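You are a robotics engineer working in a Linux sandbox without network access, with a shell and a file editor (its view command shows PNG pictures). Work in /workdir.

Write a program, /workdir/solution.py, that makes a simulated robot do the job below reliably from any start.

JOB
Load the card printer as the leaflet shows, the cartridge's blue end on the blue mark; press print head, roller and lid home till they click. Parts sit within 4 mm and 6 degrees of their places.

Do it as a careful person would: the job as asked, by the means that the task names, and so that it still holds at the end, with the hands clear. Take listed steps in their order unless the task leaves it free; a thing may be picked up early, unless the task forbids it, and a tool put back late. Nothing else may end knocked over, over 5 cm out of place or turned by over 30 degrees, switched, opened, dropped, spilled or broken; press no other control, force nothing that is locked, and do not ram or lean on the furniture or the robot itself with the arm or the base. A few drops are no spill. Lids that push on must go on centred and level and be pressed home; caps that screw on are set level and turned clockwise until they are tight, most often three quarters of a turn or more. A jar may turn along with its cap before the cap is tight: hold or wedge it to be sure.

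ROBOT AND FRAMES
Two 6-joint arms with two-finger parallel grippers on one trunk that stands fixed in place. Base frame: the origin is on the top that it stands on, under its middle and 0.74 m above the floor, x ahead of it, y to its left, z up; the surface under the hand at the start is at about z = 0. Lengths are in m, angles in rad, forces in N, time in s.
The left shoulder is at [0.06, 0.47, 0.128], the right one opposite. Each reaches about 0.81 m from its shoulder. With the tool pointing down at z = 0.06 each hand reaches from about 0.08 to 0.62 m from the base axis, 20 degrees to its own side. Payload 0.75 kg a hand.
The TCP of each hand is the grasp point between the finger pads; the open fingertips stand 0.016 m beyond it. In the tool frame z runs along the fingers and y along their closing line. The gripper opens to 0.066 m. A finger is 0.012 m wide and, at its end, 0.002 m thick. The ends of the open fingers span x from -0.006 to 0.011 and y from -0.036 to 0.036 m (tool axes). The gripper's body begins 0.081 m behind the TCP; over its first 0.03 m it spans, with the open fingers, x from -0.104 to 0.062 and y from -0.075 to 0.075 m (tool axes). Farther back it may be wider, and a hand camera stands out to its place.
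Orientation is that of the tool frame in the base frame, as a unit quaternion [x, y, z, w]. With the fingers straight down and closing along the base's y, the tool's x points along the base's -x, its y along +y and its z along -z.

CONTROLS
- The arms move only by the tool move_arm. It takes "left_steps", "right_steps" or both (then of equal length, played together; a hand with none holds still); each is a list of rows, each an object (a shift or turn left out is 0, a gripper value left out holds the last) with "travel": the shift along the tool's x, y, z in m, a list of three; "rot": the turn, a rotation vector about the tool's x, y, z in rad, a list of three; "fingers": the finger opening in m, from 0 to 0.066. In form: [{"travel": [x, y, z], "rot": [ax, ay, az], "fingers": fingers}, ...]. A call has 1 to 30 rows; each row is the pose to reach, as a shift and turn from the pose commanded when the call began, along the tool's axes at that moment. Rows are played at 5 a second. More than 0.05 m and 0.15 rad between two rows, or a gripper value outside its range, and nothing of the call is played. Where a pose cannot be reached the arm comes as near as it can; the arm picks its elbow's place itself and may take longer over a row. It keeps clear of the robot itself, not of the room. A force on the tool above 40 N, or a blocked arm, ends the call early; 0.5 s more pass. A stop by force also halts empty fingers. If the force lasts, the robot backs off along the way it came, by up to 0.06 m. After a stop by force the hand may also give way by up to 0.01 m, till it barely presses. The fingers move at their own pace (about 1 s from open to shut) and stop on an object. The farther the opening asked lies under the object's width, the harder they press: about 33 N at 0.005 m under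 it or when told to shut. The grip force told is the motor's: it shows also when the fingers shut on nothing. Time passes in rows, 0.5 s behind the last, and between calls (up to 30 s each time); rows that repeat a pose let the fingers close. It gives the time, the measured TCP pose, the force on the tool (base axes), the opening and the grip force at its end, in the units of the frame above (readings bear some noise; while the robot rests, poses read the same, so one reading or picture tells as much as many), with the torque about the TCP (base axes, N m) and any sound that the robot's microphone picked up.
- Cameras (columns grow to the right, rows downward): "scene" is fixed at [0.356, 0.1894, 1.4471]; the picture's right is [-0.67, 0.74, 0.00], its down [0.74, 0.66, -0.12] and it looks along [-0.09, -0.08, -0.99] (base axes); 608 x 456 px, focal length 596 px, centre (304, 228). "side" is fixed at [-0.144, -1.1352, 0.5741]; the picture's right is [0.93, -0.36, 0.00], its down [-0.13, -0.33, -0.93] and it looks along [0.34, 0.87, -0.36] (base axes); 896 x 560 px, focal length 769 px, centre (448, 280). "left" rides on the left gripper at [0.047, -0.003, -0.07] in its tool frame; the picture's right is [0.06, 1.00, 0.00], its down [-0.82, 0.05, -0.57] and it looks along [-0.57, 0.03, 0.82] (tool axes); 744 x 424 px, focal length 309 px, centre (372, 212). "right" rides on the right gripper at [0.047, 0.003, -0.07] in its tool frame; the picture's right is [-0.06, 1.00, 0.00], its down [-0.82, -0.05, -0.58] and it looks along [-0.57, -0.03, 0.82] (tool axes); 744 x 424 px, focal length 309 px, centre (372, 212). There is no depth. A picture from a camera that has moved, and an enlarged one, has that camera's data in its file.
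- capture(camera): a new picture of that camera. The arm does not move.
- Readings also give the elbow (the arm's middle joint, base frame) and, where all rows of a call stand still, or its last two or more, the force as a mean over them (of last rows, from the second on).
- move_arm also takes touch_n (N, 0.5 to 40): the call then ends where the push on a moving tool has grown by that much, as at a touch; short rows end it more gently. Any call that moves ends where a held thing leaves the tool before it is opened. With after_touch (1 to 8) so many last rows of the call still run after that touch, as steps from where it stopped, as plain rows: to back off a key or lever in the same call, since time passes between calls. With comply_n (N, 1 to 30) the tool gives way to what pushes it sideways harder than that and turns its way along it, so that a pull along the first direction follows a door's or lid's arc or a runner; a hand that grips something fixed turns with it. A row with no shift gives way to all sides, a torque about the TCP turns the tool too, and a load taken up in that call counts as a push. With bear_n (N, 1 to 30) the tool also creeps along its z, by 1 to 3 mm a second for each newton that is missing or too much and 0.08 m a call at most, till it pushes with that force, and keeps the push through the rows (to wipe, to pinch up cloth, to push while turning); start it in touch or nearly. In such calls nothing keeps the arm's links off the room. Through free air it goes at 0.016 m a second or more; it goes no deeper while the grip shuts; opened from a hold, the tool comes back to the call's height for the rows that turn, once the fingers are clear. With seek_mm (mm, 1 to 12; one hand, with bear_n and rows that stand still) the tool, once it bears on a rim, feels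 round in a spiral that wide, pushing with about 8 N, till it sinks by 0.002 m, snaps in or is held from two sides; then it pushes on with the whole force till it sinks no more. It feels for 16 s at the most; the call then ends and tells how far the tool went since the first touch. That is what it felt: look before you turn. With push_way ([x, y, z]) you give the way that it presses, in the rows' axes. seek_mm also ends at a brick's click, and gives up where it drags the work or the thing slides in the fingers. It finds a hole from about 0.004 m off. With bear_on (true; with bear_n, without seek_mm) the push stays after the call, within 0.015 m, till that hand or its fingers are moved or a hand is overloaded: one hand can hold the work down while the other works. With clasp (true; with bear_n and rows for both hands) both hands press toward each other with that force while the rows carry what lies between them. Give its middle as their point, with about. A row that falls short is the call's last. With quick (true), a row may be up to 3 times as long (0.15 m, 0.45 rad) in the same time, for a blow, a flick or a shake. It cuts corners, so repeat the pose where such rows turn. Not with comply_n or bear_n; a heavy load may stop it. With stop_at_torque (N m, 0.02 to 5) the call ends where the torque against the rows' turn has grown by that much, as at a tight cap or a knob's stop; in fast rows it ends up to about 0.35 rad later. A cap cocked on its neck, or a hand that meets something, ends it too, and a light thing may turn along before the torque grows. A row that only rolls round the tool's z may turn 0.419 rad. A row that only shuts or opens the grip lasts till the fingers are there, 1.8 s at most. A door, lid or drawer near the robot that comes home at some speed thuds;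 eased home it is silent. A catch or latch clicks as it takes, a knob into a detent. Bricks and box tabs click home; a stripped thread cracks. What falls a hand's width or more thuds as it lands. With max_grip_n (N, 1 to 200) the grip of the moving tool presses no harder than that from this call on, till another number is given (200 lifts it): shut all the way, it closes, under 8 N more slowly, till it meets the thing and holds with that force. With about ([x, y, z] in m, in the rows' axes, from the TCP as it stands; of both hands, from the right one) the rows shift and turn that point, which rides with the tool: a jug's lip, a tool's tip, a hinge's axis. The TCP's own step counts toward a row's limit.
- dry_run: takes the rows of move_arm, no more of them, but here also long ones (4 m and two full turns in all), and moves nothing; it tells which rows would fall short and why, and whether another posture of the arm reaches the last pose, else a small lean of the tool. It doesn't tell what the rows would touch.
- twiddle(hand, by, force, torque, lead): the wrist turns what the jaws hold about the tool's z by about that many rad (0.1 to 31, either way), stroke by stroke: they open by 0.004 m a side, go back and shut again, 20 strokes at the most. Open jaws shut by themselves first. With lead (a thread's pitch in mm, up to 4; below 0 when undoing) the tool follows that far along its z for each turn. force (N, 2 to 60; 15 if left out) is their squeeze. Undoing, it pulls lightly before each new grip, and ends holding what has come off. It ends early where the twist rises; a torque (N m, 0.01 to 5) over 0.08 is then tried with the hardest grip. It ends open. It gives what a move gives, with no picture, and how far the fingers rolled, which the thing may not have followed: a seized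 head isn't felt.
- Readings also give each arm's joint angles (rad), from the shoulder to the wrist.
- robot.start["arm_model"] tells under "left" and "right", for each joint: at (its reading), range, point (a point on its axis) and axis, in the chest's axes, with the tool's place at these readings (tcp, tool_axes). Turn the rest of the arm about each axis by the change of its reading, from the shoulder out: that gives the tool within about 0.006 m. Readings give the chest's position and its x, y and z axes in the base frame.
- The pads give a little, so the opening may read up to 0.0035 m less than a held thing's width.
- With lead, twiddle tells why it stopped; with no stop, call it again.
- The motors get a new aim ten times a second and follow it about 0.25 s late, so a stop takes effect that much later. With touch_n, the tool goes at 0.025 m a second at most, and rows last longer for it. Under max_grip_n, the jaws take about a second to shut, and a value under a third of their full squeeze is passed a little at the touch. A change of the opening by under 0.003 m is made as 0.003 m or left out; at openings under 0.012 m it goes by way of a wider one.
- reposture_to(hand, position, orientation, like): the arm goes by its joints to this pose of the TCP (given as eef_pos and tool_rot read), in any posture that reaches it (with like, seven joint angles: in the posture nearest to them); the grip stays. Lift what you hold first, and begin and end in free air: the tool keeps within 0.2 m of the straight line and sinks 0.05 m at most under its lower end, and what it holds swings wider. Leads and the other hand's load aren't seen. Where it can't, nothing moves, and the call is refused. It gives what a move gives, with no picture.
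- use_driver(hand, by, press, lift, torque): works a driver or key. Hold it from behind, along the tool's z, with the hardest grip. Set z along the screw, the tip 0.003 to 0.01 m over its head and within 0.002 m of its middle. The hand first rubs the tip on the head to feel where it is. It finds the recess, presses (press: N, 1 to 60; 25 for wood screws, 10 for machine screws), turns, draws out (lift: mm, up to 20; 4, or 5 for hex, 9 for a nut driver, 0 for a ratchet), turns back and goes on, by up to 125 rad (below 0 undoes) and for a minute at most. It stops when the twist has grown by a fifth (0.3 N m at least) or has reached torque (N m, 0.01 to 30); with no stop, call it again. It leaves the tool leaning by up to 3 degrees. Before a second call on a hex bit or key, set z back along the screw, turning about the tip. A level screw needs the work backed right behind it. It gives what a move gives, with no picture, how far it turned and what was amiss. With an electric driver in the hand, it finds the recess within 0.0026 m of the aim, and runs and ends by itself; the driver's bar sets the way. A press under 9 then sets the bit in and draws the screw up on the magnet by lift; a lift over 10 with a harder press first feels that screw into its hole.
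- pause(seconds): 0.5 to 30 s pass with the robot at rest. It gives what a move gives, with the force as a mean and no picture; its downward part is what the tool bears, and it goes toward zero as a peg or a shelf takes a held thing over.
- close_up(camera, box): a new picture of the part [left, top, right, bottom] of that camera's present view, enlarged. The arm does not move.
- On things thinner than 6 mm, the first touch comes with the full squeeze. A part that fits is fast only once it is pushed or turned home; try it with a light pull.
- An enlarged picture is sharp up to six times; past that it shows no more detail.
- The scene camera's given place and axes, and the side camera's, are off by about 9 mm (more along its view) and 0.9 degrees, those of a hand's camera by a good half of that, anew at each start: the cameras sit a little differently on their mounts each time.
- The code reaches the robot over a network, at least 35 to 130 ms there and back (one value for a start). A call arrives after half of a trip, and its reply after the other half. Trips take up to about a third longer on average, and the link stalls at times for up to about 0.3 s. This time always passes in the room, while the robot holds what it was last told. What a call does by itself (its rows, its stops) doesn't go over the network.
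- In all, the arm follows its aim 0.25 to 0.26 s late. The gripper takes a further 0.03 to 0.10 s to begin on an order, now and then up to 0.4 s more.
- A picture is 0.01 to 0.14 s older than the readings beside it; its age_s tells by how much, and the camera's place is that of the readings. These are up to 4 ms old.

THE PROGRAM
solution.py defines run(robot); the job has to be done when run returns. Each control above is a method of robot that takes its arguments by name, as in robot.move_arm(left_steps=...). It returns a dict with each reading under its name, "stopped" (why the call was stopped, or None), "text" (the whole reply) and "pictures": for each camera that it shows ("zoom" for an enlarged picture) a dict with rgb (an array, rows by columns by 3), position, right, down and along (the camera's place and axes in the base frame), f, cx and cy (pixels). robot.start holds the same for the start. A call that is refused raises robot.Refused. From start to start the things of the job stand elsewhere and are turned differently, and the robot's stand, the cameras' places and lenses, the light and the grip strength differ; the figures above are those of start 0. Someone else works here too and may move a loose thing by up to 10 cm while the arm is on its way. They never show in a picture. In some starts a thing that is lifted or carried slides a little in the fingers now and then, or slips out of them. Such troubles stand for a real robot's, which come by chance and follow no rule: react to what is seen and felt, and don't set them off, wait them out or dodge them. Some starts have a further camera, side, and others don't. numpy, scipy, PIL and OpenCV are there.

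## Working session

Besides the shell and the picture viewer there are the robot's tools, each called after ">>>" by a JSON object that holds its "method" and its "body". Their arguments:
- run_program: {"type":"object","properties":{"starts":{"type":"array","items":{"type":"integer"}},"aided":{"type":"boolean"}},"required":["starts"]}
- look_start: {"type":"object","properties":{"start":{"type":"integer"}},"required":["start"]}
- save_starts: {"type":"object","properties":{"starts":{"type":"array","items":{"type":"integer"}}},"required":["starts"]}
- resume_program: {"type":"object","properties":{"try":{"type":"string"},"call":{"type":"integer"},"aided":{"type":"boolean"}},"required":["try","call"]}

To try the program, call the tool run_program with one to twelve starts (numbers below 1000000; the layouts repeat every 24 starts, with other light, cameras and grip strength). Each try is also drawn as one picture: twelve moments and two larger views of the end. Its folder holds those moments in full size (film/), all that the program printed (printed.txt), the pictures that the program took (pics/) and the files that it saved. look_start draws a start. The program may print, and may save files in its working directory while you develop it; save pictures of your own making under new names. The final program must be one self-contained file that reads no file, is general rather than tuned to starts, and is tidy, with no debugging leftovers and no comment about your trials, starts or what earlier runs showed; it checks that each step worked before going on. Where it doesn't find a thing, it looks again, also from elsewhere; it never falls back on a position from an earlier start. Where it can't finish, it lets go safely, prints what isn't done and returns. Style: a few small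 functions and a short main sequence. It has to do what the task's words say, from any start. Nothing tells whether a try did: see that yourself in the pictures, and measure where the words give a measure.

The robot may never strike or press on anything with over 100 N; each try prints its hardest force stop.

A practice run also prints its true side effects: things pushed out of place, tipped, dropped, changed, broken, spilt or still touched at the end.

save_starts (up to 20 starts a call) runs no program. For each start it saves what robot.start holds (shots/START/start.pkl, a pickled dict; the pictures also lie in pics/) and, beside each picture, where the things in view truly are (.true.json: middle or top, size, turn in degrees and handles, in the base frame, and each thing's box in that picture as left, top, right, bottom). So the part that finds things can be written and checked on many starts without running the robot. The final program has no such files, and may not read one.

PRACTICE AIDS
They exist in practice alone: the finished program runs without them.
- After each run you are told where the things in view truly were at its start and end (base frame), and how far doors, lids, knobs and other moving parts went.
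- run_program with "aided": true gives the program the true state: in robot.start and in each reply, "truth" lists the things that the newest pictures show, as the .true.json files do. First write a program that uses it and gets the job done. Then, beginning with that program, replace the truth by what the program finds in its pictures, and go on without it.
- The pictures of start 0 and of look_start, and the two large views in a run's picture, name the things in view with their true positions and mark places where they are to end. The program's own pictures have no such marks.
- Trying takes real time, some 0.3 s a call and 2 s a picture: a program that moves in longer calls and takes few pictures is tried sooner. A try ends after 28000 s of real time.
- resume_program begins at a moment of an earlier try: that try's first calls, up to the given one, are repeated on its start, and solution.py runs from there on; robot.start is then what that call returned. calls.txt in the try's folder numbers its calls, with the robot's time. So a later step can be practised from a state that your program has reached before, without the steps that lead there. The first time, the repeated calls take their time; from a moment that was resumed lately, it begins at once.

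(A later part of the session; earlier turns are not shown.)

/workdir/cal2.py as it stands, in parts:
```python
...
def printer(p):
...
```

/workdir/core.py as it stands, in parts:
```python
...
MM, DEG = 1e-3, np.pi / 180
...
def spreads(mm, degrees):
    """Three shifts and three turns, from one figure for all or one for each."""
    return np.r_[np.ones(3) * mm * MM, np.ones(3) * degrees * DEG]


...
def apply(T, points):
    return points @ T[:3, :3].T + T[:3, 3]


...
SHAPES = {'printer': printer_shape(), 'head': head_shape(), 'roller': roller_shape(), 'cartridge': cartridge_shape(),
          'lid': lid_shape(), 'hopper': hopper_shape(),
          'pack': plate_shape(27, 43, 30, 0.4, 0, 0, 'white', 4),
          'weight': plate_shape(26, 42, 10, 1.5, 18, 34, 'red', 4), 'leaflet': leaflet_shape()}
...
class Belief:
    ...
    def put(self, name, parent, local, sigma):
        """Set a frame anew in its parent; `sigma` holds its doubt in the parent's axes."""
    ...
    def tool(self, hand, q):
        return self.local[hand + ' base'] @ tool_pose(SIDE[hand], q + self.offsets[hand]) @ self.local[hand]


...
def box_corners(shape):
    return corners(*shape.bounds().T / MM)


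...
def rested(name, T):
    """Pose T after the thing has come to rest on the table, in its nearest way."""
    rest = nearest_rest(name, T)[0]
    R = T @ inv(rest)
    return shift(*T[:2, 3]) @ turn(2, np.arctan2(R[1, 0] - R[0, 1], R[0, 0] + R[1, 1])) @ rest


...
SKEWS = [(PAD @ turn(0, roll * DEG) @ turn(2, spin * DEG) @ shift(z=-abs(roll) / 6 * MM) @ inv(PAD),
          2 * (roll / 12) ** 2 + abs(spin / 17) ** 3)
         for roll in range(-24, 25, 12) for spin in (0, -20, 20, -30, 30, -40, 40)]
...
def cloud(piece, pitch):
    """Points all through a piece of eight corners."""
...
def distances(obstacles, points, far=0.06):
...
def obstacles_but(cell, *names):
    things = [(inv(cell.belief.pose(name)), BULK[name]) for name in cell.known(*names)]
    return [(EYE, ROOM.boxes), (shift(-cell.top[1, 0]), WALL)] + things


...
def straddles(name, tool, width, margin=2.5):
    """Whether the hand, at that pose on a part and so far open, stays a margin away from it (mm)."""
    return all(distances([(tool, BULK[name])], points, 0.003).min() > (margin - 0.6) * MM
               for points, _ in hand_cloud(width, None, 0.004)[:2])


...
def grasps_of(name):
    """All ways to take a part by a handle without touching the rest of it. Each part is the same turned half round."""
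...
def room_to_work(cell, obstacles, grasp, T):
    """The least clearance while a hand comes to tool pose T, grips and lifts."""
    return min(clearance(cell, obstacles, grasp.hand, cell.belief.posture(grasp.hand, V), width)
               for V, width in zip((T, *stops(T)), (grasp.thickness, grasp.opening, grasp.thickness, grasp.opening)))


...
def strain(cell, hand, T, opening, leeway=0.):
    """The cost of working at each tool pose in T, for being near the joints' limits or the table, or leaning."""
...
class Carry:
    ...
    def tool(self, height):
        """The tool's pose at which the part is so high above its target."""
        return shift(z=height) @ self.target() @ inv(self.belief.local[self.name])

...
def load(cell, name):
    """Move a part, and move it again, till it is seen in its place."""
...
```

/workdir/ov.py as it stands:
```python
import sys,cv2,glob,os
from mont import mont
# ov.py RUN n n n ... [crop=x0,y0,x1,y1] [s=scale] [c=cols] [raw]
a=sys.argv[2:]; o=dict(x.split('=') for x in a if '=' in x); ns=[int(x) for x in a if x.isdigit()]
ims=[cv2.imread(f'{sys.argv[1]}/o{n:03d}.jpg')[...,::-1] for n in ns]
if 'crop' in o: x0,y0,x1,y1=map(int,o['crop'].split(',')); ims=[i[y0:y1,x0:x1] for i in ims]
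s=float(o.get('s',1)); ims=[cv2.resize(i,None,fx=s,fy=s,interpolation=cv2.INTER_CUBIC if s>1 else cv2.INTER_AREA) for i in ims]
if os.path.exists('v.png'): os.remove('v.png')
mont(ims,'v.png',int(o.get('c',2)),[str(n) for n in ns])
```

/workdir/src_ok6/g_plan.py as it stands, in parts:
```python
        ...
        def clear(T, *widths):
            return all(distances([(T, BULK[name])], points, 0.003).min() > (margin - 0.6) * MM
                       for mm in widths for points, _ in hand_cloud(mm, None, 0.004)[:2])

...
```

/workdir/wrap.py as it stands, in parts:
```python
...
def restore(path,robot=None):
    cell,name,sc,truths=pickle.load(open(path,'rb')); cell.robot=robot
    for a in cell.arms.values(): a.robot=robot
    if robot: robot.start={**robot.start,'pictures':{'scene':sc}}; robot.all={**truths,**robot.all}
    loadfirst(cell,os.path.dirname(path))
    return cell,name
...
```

>>> {"method": "run_program", "body": {"starts": [563838,949280,302307,389938,19620,113,37], "aided": true}}

```text
start 563838: the program ran to its end; ended at 1079 s after 397 calls; force stops 0; side effects: none; picture: runs/062_start563838/film.png
truly, at the start (base frame, m): ribbon cartridge middle [0.406, 0.221, 0.031], turned -82.0 degrees; card hopper middle [0.16, -0.06, 0.028], turned -50.0 degrees; blank card pack middle [0.335, 0.377, 0.015], turned -159.0 degrees; card weight middle [0.267, 0.206, 0.017], turned -17.0 degrees; print head middle [0.137, 0.201, 0.012], turned -127.0 degrees; cleaning roller middle [0.177, 0.107, 0.01], turned -179.0 degrees; printer lid middle [0.33, -0.398, 0.028], turned -120.0 degrees; card printer middle [0.355, -0.065, 0.053], turned -90.0 degrees; card printer leaflet middle [0.569, -0.119, 0.133], turned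 -91.0 degrees
truly, at the end (base frame, m): ribbon cartridge middle [0.355, 0.019, 0.091], turned -90.0 degrees; card hopper middle [0.355, -0.176, 0.088], turned 90.0 degrees; blank card pack middle [0.356, -0.177, 0.079], turned 90.0 degrees; card weight middle [0.357, -0.177, 0.111], turned -91.0 degrees; print head middle [0.355, 0.02, 0.075], turned 90.0 degrees; cleaning roller middle [0.355, -0.068, 0.082], turned 90.0 degrees; printer lid middle [0.355, 0.0, 0.126], turned 90.0 degrees

start 949280: the program ran to its end; ended at 2363 s after 601 calls; force stops 0; side effects: prn ribbon was dropped, not set down; prn cards was dropped, not set down; prn hopper was dropped, not set down; prn head was dropped, not set down; picture: runs/062_start949280/film.png
truly, at the start (base frame, m): ribbon cartridge middle [0.384, 0.211, 0.031], turned -18.0 degrees; card hopper middle [0.169, -0.117, 0.028], turned 91.0 degrees; blank card pack middle [0.195, 0.195, 0.015], turned -59.0 degrees; card weight middle [0.4, 0.332, 0.017], turned 16.0 degrees; print head middle [0.486, -0.078, 0.012], turned -20.0 degrees; cleaning roller middle [0.153, 0.047, 0.01], turned 15.0 degrees; printer lid middle [0.398, -0.387, 0.028], turned 169.0 degrees; card printer middle [0.355, -0.065, 0.053], turned -90.0 degrees; card printer leaflet middle [0.625, -0.045, 0.133], turned -90.0 degrees
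truly, at the end (base frame, m): card hopper middle [0.355, -0.176, 0.088], turned -90.0 degrees; blank card pack middle [0.355, -0.176, 0.079], turned -90.0 degrees; card weight middle [0.355, -0.178, 0.111], turned -90.0 degrees; print head middle [0.355, 0.02, 0.075], turned -90.0 degrees; cleaning roller middle [0.355, -0.068, 0.082], turned 90.0 degrees; printer lid middle [0.355, 0.0, 0.126], turned -90.0 degrees

start 302307: the program ran to its end; ended at 1273 s after 472 calls; force stops 0; side effects: none; picture: runs/062_start302307/film.png
truly, at the start (base frame, m): ribbon cartridge middle [0.561, 0.34, 0.031], turned 77.0 degrees; card hopper middle [0.116, -0.07, 0.028], turned 145.0 degrees; blank card pack middle [0.386, 0.304, 0.015], turned -64.0 degrees; card weight middle [0.487, 0.113, 0.017], turned 101.0 degrees; print head middle [0.168, 0.316, 0.012], turned -140.0 degrees; cleaning roller middle [0.599, 0.456, 0.01], turned 99.0 degrees; printer lid middle [0.444, -0.347, 0.028], turned 96.0 degrees; card printer middle [0.355, 0.035, 0.053], turned -90.0 degrees; card printer leaflet middle [0.634, 0.04, 0.133], turned -90.0 degrees
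truly, at the end (base frame, m): ribbon cartridge middle [0.355, 0.12, 0.091], turned -90.0 degrees; card hopper middle [0.356, -0.076, 0.088], turned 90.0 degrees; blank card pack middle [0.356, -0.076, 0.079], turned 90.0 degrees; card weight middle [0.356, -0.077, 0.111], turned 89.0 degrees; print head middle [0.355, 0.12, 0.075], turned -90.0 degrees; cleaning roller middle [0.355, 0.032, 0.082], turned 90.0 degrees; printer lid middle [0.355, 0.1, 0.126], turned -90.0 degrees

start 389938: the program ran to its end; ended at 1614 s after 564 calls; force stops 0; side effects: none; picture: runs/062_start389938/film.png
truly, at the start (base frame, m): ribbon cartridge middle [0.169, 0.242, 0.031], turned 6.0 degrees; card hopper middle [0.179, -0.085, 0.028], turned 5.0 degrees; blank card pack middle [0.218, 0.473, 0.015], turned 116.0 degrees; card weight middle [0.391, 0.292, 0.017], turned 180.0 degrees; print head middle [0.532, 0.316, 0.012], turned 167.0 degrees; cleaning roller middle [0.311, 0.388, 0.01], turned -93.0 degrees; printer lid middle [0.459, -0.331, 0.028], turned 166.0 degrees; card printer middle [0.355, 0.035, 0.053], turned -90.0 degrees; card printer leaflet middle [0.611, 0.031, 0.133], turned -89.0 degrees
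truly, at the end (base frame, m): ribbon cartridge middle [0.356, 0.12, 0.091], turned -90.0 degrees; card hopper middle [0.355, -0.076, 0.088], turned 90.0 degrees; blank card pack middle [0.354, -0.077, 0.079], turned 90.0 degrees; card weight middle [0.354, -0.077, 0.111], turned -89.0 degrees; print head middle [0.355, 0.12, 0.075], turned -90.0 degrees; cleaning roller middle [0.355, 0.032, 0.082], turned 90.0 degrees; printer lid middle [0.355, 0.1, 0.126], turned -90.0 degrees

start 19620: the program ran to its end; ended at 726 s after 98 calls; force stops 0; side effects: none; picture: runs/062_start19620/film.png
truly, at the start (base frame, m): ribbon cartridge middle [0.329, 0.295, 0.031], turned 166.0 degrees; card hopper middle [0.178, -0.229, 0.028], turned 36.0 degrees; blank card pack middle [0.152, 0.044, 0.015], turned 149.0 degrees; card weight middle [0.568, 0.328, 0.017], turned -153.0 degrees; print head middle [0.47, 0.191, 0.012], turned -10.0 degrees; cleaning roller middle [0.244, 0.496, 0.01], turned 148.0 degrees; printer lid middle [0.362, -0.442, 0.028], turned -31.0 degrees; card printer middle [0.355, -0.015, 0.053], turned -90.0 degrees; card printer leaflet middle [0.613, -0.037, 0.133], turned -87.0 degrees
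truly, at the end (base frame, m): ribbon cartridge middle [0.329, 0.295, 0.031], turned 166.0 degrees; card hopper middle [0.178, -0.229, 0.028], turned 36.0 degrees; blank card pack middle [0.152, 0.044, 0.015], turned 149.0 degrees; card weight middle [0.568, 0.328, 0.017], turned -153.0 degrees; print head middle [0.449, 0.177, 0.01], turned -119.0 degrees; cleaning roller middle [0.244, 0.496, 0.01], turned 148.0 degrees; printer lid middle [0.362, -0.442, 0.028], turned -31.0 degrees
HOPELESS no hand can move the head
Not loaded: head, roller, cartridge, lid, hopper, pack, weight (no hand can move the head).

start 113: the program ran to its end; ended at 1564 s after 519 calls; force stops 0; side effects: none; picture: runs/062_start113/film.png
truly, at the start (base frame, m): ribbon cartridge middle [0.09, 0.196, 0.031], turned -61.0 degrees; card hopper middle [0.296, -0.251, 0.028], turned -18.0 degrees; blank card pack middle [0.411, 0.528, 0.015], turned 45.0 degrees; card weight middle [0.582, 0.37, 0.017], turned 170.0 degrees; print head middle [0.132, 0.044, 0.012], turned -28.0 degrees; cleaning roller middle [0.493, 0.095, 0.01], turned -172.0 degrees; printer lid middle [0.564, -0.304, 0.028], turned -36.0 degrees; card printer middle [0.355, 0.035, 0.053], turned -90.0 degrees; card printer leaflet middle [0.634, 0.04, 0.133], turned -90.0 degrees
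truly, at the end (base frame, m): ribbon cartridge middle [0.355, 0.12, 0.091], turned -90.0 degrees; card hopper middle [0.356, -0.076, 0.088], turned 90.0 degrees; blank card pack middle [0.356, -0.076, 0.079], turned -90.0 degrees; card weight middle [0.355, -0.075, 0.111], turned 90.0 degrees; print head middle [0.355, 0.12, 0.075], turned -90.0 degrees; cleaning roller middle [0.355, 0.032, 0.082], turned 90.0 degrees; printer lid middle [0.355, 0.1, 0.126], turned 90.0 degrees

start 37: the program ran to its end; ended at 1200 s after 441 calls; force stops 0; side effects: none; picture: runs/062_start37/film.png
truly, at the start (base frame, m): ribbon cartridge middle [0.398, 0.322, 0.031], turned 139.0 degrees; card hopper middle [0.159, -0.2, 0.028], turned -43.0 degrees; blank card pack middle [0.03, 0.14, 0.015], turned -114.0 degrees; card weight middle [0.251, 0.456, 0.017], turned -97.0 degrees; print head middle [0.19, 0.021, 0.012], turned 171.0 degrees; cleaning roller middle [0.137, 0.15, 0.01], turned -12.0 degrees; printer lid middle [0.362, -0.375, 0.028], turned 109.0 degrees; card printer middle [0.305, -0.015, 0.053], turned -90.0 degrees; card printer leaflet middle [0.56, 0.006, 0.133], turned -85.0 degrees
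truly, at the end (base frame, m): ribbon cartridge middle [0.305, 0.07, 0.091], turned -90.0 degrees; card hopper middle [0.306, -0.126, 0.088], turned 90.0 degrees; blank card pack middle [0.306, -0.127, 0.079], turned -90.0 degrees; card weight middle [0.306, -0.126, 0.111], turned 90.0 degrees; print head middle [0.305, 0.07, 0.075], turned -90.0 degrees; cleaning roller middle [0.305, -0.018, 0.082], turned 90.0 degrees; printer lid middle [0.305, 0.05, 0.126], turned -90.0 degrees
```

```bash
cd /workdir && cp cand_e.py solution.py; for d in runs/061*; do echo "== $d"; grep -E "INJECT|TROUBLE|SEATED|NO PLAN|MOVED|HOPELESS|Traceback|fell" $d/trace.txt | sed -E 's/TROUBLE in [a-z_]* : //; s/ thought.*true/ true/; s/printer.*//; s/the (left|right) arm was stopped: stopped in row [0-9]* \((left|right) hand\)//' | cut -c1-60 | tr '\n' ';'; echo; grep -o -E "\?[a-z]{3}[4-9][0-9]d[0-9] \^[0-9]+.*" $d/trace.txt | cut -c1-110; done
```

```text
== runs/061*
grep: runs/061*/trace.txt: No such file or directory
grep: runs/061*/trace.txt: No such file or directory
```

```bash
cd /workdir && cat > ev.sh <<'E'
for d in runs/$1*; do echo "== $d"; grep -E "INJECT|TROUBLE|SEATED|NO PLAN|MOVED|HOPELESS|Traceback|fell" $d/trace.txt | sed -E 's/TROUBLE in [a-z_]* : //; s/ thought.*true/ true/; s/printer.*//; s/the (left|right) arm was stopped: stopped in row [0-9]* \((left|right) hand\)//; s/ t=.*//' | cut -c1-60 | tr '\n' ';'; echo; grep -o -E "\?[a-z]{3}[4-9][0-9]d[0-9] \^[0-9]+.*" $d/trace.txt | cut -c1-110; done
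E
bash ev.sh 062; sed -n '/PLAN/,$p' runs/062_start19620/trace.txt | grep -v "touch push" | cut -c1-210
```

```text
== runs/062_start113
[74] : the held thing left the tool; the commanded pose is n;[76]   fell head true ([0.398, 0.342, 0.015], -145.0, 0) ;[113] SEATED head;[128] INJECT roller 15/49 (0.140 0.178 0.086);[131] injected: the held thing left the tool;[133]   fell roller true ([0.492, 0.186, 0.022], 90.0, 0) ;[174] SEATED roller;[206] SEATED cartridge;[268] SEATED lid;[304] SEATED hopper;[304] INJECT sink pack;[304] NO PLAN pack;[304] NO PLAN pack;[322] : the held thing left the tool; the commanded pose is ;[324]   fell pack true ([0.415, 0.515, 0.015], 41.0, 0) ;[347] : the held thing left the tool; the commanded pose is ;[349]   fell pack true ([0.173, 0.012, 0.015], 177.0, 0) ;[376] : the held thing left the tool; the commanded pose is ;[378]   fell pack true ([0.174, 0.025, 0.015], 178.0, 0) ;[424] SEATED pack;[464] INJECT weight 9/28 (-0.141 -0.034 0.158);[467] injected: the held thing left the tool;[469]   fell weight true ([0.216, 0.0, 0.017], -20.0, 0) ;[517] SEATED weight;
?hea80d0 ^13 hea68/0 
?wei91d0 ^12 wei76/2 
== runs/062_start19620
[31] INJECT sink head;[31] NO PLAN head;[31] NO PLAN head;[49] INJECT head 20/48 (0.134 0.341 0.077);[52] injected: the held thing left the tool;[54]   fell head true ([0.449, 0.177, 0.01], -119.0, 108) ;[66] NO PLAN head;[68] NO PLAN head;[70] NO PLAN head;[72] NO PLAN head;[75] NO PLAN head;[80] NO PLAN head;[82] NO PLAN head;[84] NO PLAN head;[86] NO PLAN head;[89] NO PLAN head;[92] NO PLAN head;[94] NO PLAN head;[96] HOPELESS no hand can move the head;
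?hea45d5 ^9 ?hea-2d5 hea62/0  err (-1 -4 0) tilt 108/107
== runs/062_start302307
[83] SEATED head;[86]   MOVED roller 25 mm;[87]   MOVED roller 13 mm;[88]   MOVED roller 41 mm;[90] the roller has gone;[161] SEATED roller;[161] INJECT sink cartridge;[161] NO PLAN cartridge;[164]   MOVED cartridge 6 mm;[166]   MOVED cartridge 19 mm;[198] SEATED cartridge;[256] SEATED lid;[291] SEATED hopper;[302] INJECT pack 8/58 (0.030 0.253 0.192);[305] injected: the held thing left the tool;[307]   fell pack true ([0.328, 0.27, 0.027], -69.0, 90) ;[314] NO PLAN pack;[403] SEATED pack;[469] SEATED weight;
?pac73d0 ^115 pac70/4 
== runs/062_start37
[92] SEATED head;[129] INJECT roller 3/31 (0.204 0.448 0.058);[132] injected: the held thing left the tool;[134]   fell roller true ([0.489, 0.467, 0.01], 44.0, 90) ;[206] SEATED roller;[239] SEATED cartridge;[271] SEATED lid;[303] SEATED hopper;[314] INJECT pack 2/14 (-0.277 0.154 0.103);[317] injected: the held thing left the tool;[319]   fell pack true ([0.028, 0.137, 0.015], -113.0, 0) ;[376] SEATED pack;[439] SEATED weight;
== runs/062_start389938
[43] INJECT head 3/18 (0.188 0.302 0.078);[46] injected: the held thing left the tool;[48]   fell head true ([0.525, 0.343, 0.01], 151.0, 108) ;[135] SEATED head;[138]   MOVED roller 92 mm;[224] SEATED roller;[239] INJECT cartridge 11/28 (-0.123 0.146 0.122);[242] injected: the held thing left the tool;[244]   fell cartridge true ([0.167, 0.153, 0.031], 5.0, 158;[314] SEATED cartridge;[374] SEATED lid;[409] SEATED hopper;[469] SEATED pack;[512] INJECT weight 5/17 (-0.182 -0.016 0.156);[515] injected: the held thing left the tool;[517]   fell weight true ([0.173, 0.018, 0.017], -90.0, 0) ;[561] SEATED weight;
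?hea68d0 ^22 ?hea27d0 ?hea27d0 ?hea67d0 ^21 hea63/0 
?car40d1 ^19 ?car61d1 ?car61d1 car45/0  err (4 -1 -0) tilt 158/158
== runs/062_start563838
[91] SEATED head;[153] SEATED roller;[185] SEATED cartridge;[218] SEATED lid;[250] SEATED hopper;[303] SEATED pack;[303] INJECT sink weight;[303] NO PLAN weight;[303] NO PLAN weight;[321] INJECT weight 11/29 (-0.106 0.202 0.162);[324] injected: the held thing left the tool;[326]   fell weight true ([0.268, 0.165, 0.017], -73.0, 0) ;[395] SEATED weight;
== runs/062_start949280
[43] INJECT head 22/46 (-0.101 -0.044 0.176);[44]   MOVED hopper 44 mm;[44]   MOVED roller 35 mm;[46] injected: the held thing left the tool;[48]   fell head true ([0.163, 0.052, 0.015], 147.0, 0) ;[91] SEATED head;[91] INJECT sink roller;[91] NO PLAN roller;[109] INJECT roller 1/7 (-0.256 0.119 0.076);[112] injected: the held thing left the tool;[114]   fell roller true ([0.121, 0.036, 0.01], 36.0, 90) ;[182] SEATED roller;[188]   MOVED cartridge 97 mm;[208] INJECT cartridge 30/66 (-0.016 0.195 0.150);[211] injected: the held thing left the tool;[213]   fell cartridge true ([0.332, 0.332, 0.032], -56.0, 1;[281] SEATED cartridge;[295] INJECT lid 10/31 (0.062 -0.251 0.163);[298] injected: the held thing left the tool;[300]   fell lid true ([0.408, -0.332, 0.028], 171.0, 0) ;[342] SEATED lid;[342] INJECT sink hopper;[345]   MOVED hopper 33 mm;[347]   MOVED hopper 19 mm;[369] INJECT hopper 7/24 (-0.194 -0.013 0.170);[372] injected: the held thing left the tool;[374]   fell hopper true ([0.219, -0.144, 0.028], -115.0, 0);[413] SEATED hopper;[452] INJECT pack 8/19 (-0.111 0.037 0.163);[455] injected: the held thing left the tool;[457]   fell pack true ([0.248, -0.027, 0.015], -86.0, 0) ;[466] NO PLAN pack;[479]   MOVED pack 20 mm;[481] the fingers do not close squarely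 on the pack;[502]   MOVED pack 20 mm;[503]   MOVED pack 25 mm;[504]   MOVED pack 24 mm;[504] the fingers do not close squarely on the pack;[543] SEATED pack;[599] SEATED weight;
?hea70d0 ^19 ?rol68d0 ?hop62d0 ?hop34d0 ^48 ?hop31d0 ?hop61d0 hea71/0 rol71/0 hop58/0 
?rol69d0 ^8 rol72/0  err (-1 -1 0) tilt 90/90
?car52d0 ^24 ?car31d0 ?car35d0 ?car27d0 ^10 car50/5 
?car40d2 ^76 ?car37d2 ^94 ?car47d2 car60/0  err (-1 -1 1) tilt 167/167
?lid82d0 ^21 lid63/1 
?pac72d0 ^19 pac78/1 
?pac83d0 ^22 pac85/26 
[31] NO PLAN head
[31] DRAW_NEAR
[31] DRAW_NEAR
[31] NO PLAN head
[31] DRAW_NEAR
[33]  look7 left pri57/0 car68/0 hop57/1 pac69/0 lea71/0 ?hea59d0 ?hea29d0 ?hea44d0 ?hea58d0 hea70/0  err (-3 -2 -0) tilt 90/90
[36]  look8 right pri50/2 lid71/0 hop59/1 pac71/1 wei74/4 lea76/1 
[36] PLAN head left 29  lean 0>0 (0.46 0.20) > (0.47 0.44) tilt 90 t=104.2
[37]   grip 66 -> 65.9 0.2N
[39]  look9 left wei70/8 lea!-50/8 ?hea63d1 hea61/8  err (-0 -4 0) tilt 90/90
[39] PICK_UP
[40]   grip 47 -> 47.0 0.1N
[42]  look10 left pri!-50/8 hea57/7 wei66/2 
[44]   settle (0.1 0.0 0.2 0.1 -0.1 -0.0) 2 calls
[46]   grip 0 -> 27.9 33.2N
[47] SET_DOWN
[48]  look11 left H:hea car54/13  inhand (0.1 0.0 2.2 0.0 0.1 0.0) ERR (-1 -6 4) tilt 90/90
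[49] INJECT head 20/48 (0.134 0.341 0.077)
[52]   grip 0 -> 0.0 25.8N
[52] TROUBLE in arrive : injected: the held thing left the tool
[52] STATE
[52] RECOVER
[53] FALLEN
[54]   fell head thought (0.492 0.339 0.012) true ([0.449, 0.177, 0.01], -119.0, 108) printer (0.355 -0.012)
[55]   grip 47 -> 47.0 0.1N
[56] STATE
[62]  look12 scene pri59/0 rol63/0 car73/0 lid68/0 hop61/0 pac81/0 wei81/0 lea80/1 ?hea50d0 ?hea31d0 ?hea29d0 ?hea11d0 hea62/1 
[62] DRAW_NEAR
[63]   grip 66 -> 65.9 0.0N
[66]  look13 left pri74/3 lid53/3 ?hea53d1 ?hea9d1 ^49 ?hea8d1 hea63/0  err (-0 -3 0) tilt 108/107
[66] NO PLAN head
[66] DRAW_NEAR
[66]   grip 66 -> 65.9 0.1N
[68]  look14 left pri79/9 lea75/1 ?hea53d2 ?hea16d2 ?hea11d2 hea56/1  err (-1 0 0) tilt 108/107
[68] NO PLAN head
[68] DRAW_NEAR
[68]   grip 66 -> 65.9 0.0N
[70]  look15 left car56/1 ?hea56d3 ?hea29d3 ^12 ?hea13d3 hea59/0  err (-1 -3 0) tilt 108/107
[70] NO PLAN head
[70] DRAW_NEAR
[70]   grip 66 -> 65.9 0.1N
[72]  look16 left lea76/0 ?hea57d4 ?hea18d4 ^36 hea59/1  err (-0 -3 -0) tilt 108/107
[72] NO PLAN head
[72] DRAW_NEAR
[72]   grip 66 -> 65.9 0.1N
[75]  look17 left ?hea59d5 hea64/3  err (-0 -3 0) tilt 108/107
[75] NO PLAN head
[75] DRAW_NEAR
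[75]   grip 66 -> 65.9 0.0N
[78]  look18 left pri50/0 ?hea63d5 ?hea30d5 ?hea4d5 ^17 hea57/2  err (-1 -4 -2) tilt 108/90
[78] PLAN head left 28  lean 50>40 (0.44 0.17) > (0.43 0.46) tilt 0 t=418.9
[78]   grip 66 -> 65.9 0.0N
[80]  look19 left pri77/3 ?hea62d5 ?hea24d5 ?hea17d5 hea69/0  err (-1 -4 -0) tilt 108/107
[80] NO PLAN head
[80] DRAW_NEAR
[80]   grip 66 -> 65.9 0.1N
[82]  look20 left pri71/1 wei84/0 ?hea61d5 ?hea19d5 hea60/2  err (-1 -3 0) tilt 108/107
[82] NO PLAN head
[82] DRAW_NEAR
[82]   grip 66 -> 65.9 0.0N
[84]  look21 left pri61/7 lea73/1 ?hea60d5 ?hea29d5 ?hea36d5 hea60/1  err (-0 -4 -0) tilt 108/107
[84] NO PLAN head
[84] DRAW_NEAR
[84]   grip 66 -> 65.9 0.1N
[86]  look22 left pri59/2 ?hea57d5 ?hea13d5 ?hea6d5 hea56/0  err (-0 -4 0) tilt 108/107
[86] NO PLAN head
[86] DRAW_NEAR
[86]   grip 66 -> 65.9 0.1N
[89]  look23 left ?hea58d5 hea66/2  err (-0 -3 -0) tilt 108/107
[89] NO PLAN head
[89] DRAW_NEAR
[89]   grip 66 -> 65.9 0.0N
[92]  look24 left lea75/0 ?hea60d5 ?hea45d5 ^9 ?hea-2d5 hea62/0  err (-1 -4 0) tilt 108/107
[92] NO PLAN head
[92] DRAW_NEAR
[92]   grip 66 -> 65.9 0.2N
[94]  look25 left pri76/0 lid52/3 ?hea60d5 ?hea17d5 ?hea5d5 hea62/0  err (-0 -3 0) tilt 108/107
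[94] NO PLAN head
[94] DRAW_NEAR
[94]   grip 66 -> 65.9 0.1N
[96]  look26 left pri68/0 wei83/0 ?hea60d5 ?hea23d5 hea59/2  err (-1 -3 0) tilt 108/107
[96] HOPELESS no hand can move the head
[98] END real 2519s
[98]   truth cartridge [0.329, 0.295, 0.031] 166.0 0
[98]   truth hopper [0.178, -0.229, 0.028] 36.0 0
[98]   truth pack [0.152, 0.044, 0.015] 149.0 0
[98]   truth weight [0.568, 0.328, 0.017] -153.0 0
[98]   truth head [0.449, 0.177, 0.01] -119.0 108
[98]   truth roller [0.244, 0.496, 0.01] 148.0 90
[98]   truth lid [0.362, -0.442, 0.028] -31.0 0
[98]   truth printer [0.355, -0.015, 0.053] -90.0 0
[98]   truth leaflet [0.613, -0.037, 0.133] -87.0 0
```

```bash
cd /workdir; ls runs/062_start19620/state*; cat > np5.py <<'E'
from wrap import *
import wrap
wrap.F=sys.stdout
class R: n=0; t=0
wrap.R=R
c,name=restore('runs/062_start19620/state_56.pkl')
np.set_printoptions(precision=2,suppress=True,linewidth=170)
s=[s for s in pickle.load(open('runs/062_start19620/seen.pkl','rb')) if s['score']>.55][-1]
here=rested(name,s['T']); c.belief.put(name,None,here,spreads(1,1)); c.lost.clear(); ob=obstacles_but(c,name); print(here, apply(here,box_corners(SHAPES[name]))[:,:2].T*1e3, distances(ob,apply(here,cloud(box_corners(SHAPES[name]),.004))).min())
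S=np.array([s for s,_ in SKEWS]); items=[]
for g in grasps_of(name):
    T=here@g.tool@S; cost=strain(c,g.hand,T,g.opening)
    items+=[(cost[k]+SKEWS[k][1],k,g,T[k]) for k in np.flatnonzero(np.isfinite(cost))]
print(len(items)); out=collections.defaultdict(list)
for cost,k,g,T in items:
    st=not SKEWS[k][1] or straddles(name,g.tool@SKEWS[k][0],round(g.opening/MM))
    out[g.hand,round(g.thickness*1e3),st].append((round(float(room_to_work(c,ob,g,T)),2),round(float(cost)),int(k)))
for k,v in out.items(): print(k,len(v),sorted(v)[::-1][:5])
E
timeout 550 python3 np5.py; python3 ov.py runs/062_start19620 13 14 15 17 c=2 s=1 2>&1 | tail -2
```

```text
runs/062_start19620/state_31.pkl
runs/062_start19620/state_52.pkl
runs/062_start19620/state_56.pkl
[[ 0.14  0.88  0.46  0.44]
 [ 0.26 -0.48  0.84  0.17]
 [ 0.96  0.   -0.29  0.01]
 [ 0.    0.    0.    1.  ]] [[414.56 427.84 467.23 480.51 417.92 431.2  470.59 483.87]
 [179.48 203.83 150.75 175.1  185.64 209.99 156.91 181.26]] 0.005883370328753801
1020
('left', 28, False) 57 [(1.84, 4, 8), (1.83, 8, 10), (1.81, 8, 10), (1.73, 4, 8), (1.71, 4, 8)]
('left', 28, True) 11 [(1.17, 1, 14), (1.0, 0, 14), (0.98, 0, 14), (0.92, 0, 14), (0.91, 0, 14)]
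('left', 60, False) 87 [(1.68, 2, 7), (1.19, 2, 7), (1.15, 2, 7), (1.08, 8, 25), (1.07, 4, 9)]
('left', 60, True) 228 [(1.54, 2, 16), (1.45, 8, 25), (1.23, 15, 27), (1.19, 8, 25), (1.19, 2, 16)]
('right', 60, True) 2 [(-3.43, 6, 21), (-3.6, 6, 7)]
('right', 60, False) 2 [(-3.19, 7, 23), (-3.62, 7, 8)]
('left', 29, False) 76 [(0.93, 15, 26), (0.85, 13, 19), (0.76, 22, 34), (0.76, 6, 17), (0.66, 16, 12)]
('left', 29, True) 114 [(0.5, 8, 24), (0.5, 8, 24), (0.45, 5, 22), (0.3, 14, 31), (0.04, 4, 22)]
('left', 14, False) 266 [(1.72, 15, 13), (1.67, 15, 27), (1.56, 16, 12), (1.47, 15, 26), (1.43, 8, 11)]
('left', 14, True) 177 [(1.2, 9, 0), (1.09, 2, 21), (1.02, 2, 21), (0.98, 4, 22), (0.97, 8, 24)]
```

View /workdir/v.png

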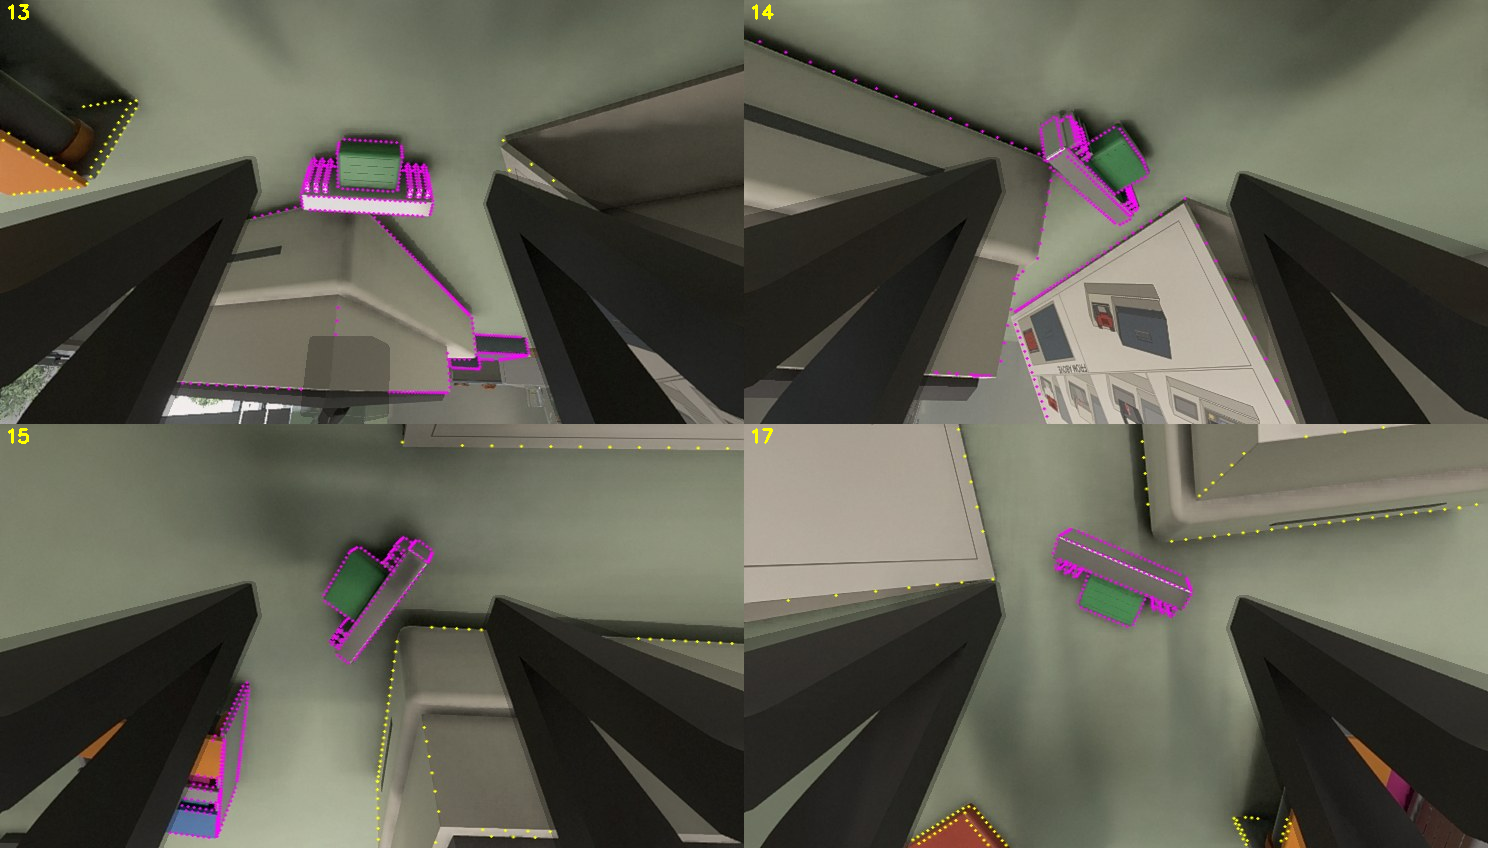

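```bash
cd /workdir && ls && cat np5.py && wc -l core.py && cmp solution.py cand_e.py && echo same
```

```text
__pycache__
a.txt
b.txt
ba0.pkl
ba0.py
batches.txt
build.py
cal.py
cal2.py
cal_o.py
cal_p.py
calp.pkl
cand_a.py
cand_b.py
cand_c.py
cand_d.py
cand_e.py
cf1.py
cf2.py
cf3.py
col.py
core.py
d1.pkl
d1.py
d2.py
d3.py
d4.py
d5.py
d6.py
dev.py
e1.py
ed.py
ev.py
ev.sh
ev2.py
f1.py
fallback_pre7.py
g1.py
h1.py
h10.py
h2.pkl
h2.py
h3.py
h4.py
h5.pkl
h5.py
h6.py
h7.py
h8.pkl
h8.py
h9.py
hs1.py
hs2.py
hs3.py
hs4.py
hs5.py
id1.py
id2.py
id3.py
id4.py
id5.py
id6.py
inject.json
k0.py
k1.py
k2.py
kc1.pkl
kc1.py
kc2.py
kc3.py
kc4.py
kin.py
lf.py
lib0.py
lst.py
m0.png
m1.png
m1.py
mc1.py
mc2.py
mc3.py
mc4.py
mc_0.pkl
mc_1.pkl
mk1.py
mont.py
mp.py
np1.pkl
np1.py
np2.py
np3.py
np4.py
np5.py
ov.py
p1.py
p2.py
p3.py
p4.py
p5.py
p6.py
p7.py
pics
plot.py
probe_dry.py
probe_post.py
probe_rel.py
res.py
rp1.py
rp2.py
rp3.py
rp4.py
runs
sh.sh
shots
sm.sh
solution.py
src
src_ok1
src_ok2
src_ok3
src_ok4
src_ok5
src_ok6
src_ok7
src_ok8
src_old1
src_pre6
src_pre7
st1.py
st2.py
st3.py
start0
stub.py
t1.pkl
t1.py
t10.py
t11.py
t12.py
t13.py
t14.py
t15.py
t16.py
t17.py
t18.py
t19.py
t2.py
t3.py
t4.py
t5.py
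t6.py
t7.py
t8.py
t8c.py
t9.py
tr.sh
v.png
v1.png
v2.png
vis.py
w1.py
w2.py
w3.py
wo.py
wrap.py
from wrap import *
import wrap
wrap.F=sys.stdout
class R: n=0; t=0
wrap.R=R
c,name=restore('runs/062_start19620/state_56.pkl')
np.set_printoptions(precision=2,suppress=True,linewidth=170)
s=[s for s in pickle.load(open('runs/062_start19620/seen.pkl','rb')) if s['score']>.55][-1]
here=rested(name,s['T']); c.belief.put(name,None,here,spreads(1,1)); c.lost.clear(); ob=obstacles_but(c,name); print(here, apply(here,box_corners(SHAPES[name]))[:,:2].T*1e3, distances(ob,apply(here,cloud(box_corners(SHAPES[name]),.004))).min())
S=np.array([s for s,_ in SKEWS]); items=[]
for g in grasps_of(name):
    T=here@g.tool@S; cost=strain(c,g.hand,T,g.opening)
    items+=[(cost[k]+SKEWS[k][1],k,g,T[k]) for k in np.flatnonzero(np.isfinite(cost))]
print(len(items)); out=collections.defaultdict(list)
for cost,k,g,T in items:
    st=not SKEWS[k][1] or straddles(name,g.tool@SKEWS[k][0],round(g.opening/MM))
    out[g.hand,round(g.thickness*1e3),st].append((round(float(room_to_work(c,ob,g,T)),2),round(float(cost)),int(k)))
for k,v in out.items(): print(k,len(v),sorted(v)[::-1][:5])
1914 core.py
same
```

```bash
cd /workdir && ls src && wc -l src/*
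```

```text
a_geometry.py
b_shapes.py
c_vision.py
d_belief.py
e_arm.py
f_look.py
g_plan.py
h_task.py
  151 src/a_geometry.py
  260 src/b_shapes.py
  246 src/c_vision.py
   93 src/d_belief.py
  122 src/e_arm.py
  375 src/f_look.py
  269 src/g_plan.py
  384 src/h_task.py
 1900 total
run 034/035: mis-seat injection recovered (src_ok4, cand_b.py). cf2.py = confirm replay. used starts also 36-43,47
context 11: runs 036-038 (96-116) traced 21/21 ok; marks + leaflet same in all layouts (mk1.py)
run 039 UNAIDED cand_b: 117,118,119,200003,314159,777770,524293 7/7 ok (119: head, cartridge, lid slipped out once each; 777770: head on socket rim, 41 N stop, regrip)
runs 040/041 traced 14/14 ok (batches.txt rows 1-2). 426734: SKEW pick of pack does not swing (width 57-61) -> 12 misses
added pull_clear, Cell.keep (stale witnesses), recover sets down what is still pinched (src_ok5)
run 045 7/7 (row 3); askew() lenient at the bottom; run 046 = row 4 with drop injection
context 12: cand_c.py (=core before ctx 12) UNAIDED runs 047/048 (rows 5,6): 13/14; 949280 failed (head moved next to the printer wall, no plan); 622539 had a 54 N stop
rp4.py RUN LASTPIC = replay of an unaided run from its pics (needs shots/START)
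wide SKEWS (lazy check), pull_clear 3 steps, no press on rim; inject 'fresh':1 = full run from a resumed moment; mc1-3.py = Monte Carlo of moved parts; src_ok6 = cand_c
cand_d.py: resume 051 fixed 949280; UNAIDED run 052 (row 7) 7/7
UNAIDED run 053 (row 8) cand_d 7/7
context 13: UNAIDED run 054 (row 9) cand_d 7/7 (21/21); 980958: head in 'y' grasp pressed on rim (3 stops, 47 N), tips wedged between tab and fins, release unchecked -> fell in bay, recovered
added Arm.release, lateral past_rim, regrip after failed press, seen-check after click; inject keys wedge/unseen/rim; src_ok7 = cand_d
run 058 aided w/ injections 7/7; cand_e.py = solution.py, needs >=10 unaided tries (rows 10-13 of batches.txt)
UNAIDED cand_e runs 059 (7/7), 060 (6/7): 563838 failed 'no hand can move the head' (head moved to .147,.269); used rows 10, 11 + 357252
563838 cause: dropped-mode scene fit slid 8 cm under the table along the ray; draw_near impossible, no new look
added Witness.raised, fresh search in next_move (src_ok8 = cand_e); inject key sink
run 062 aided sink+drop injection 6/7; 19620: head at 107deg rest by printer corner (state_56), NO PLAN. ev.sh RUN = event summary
```

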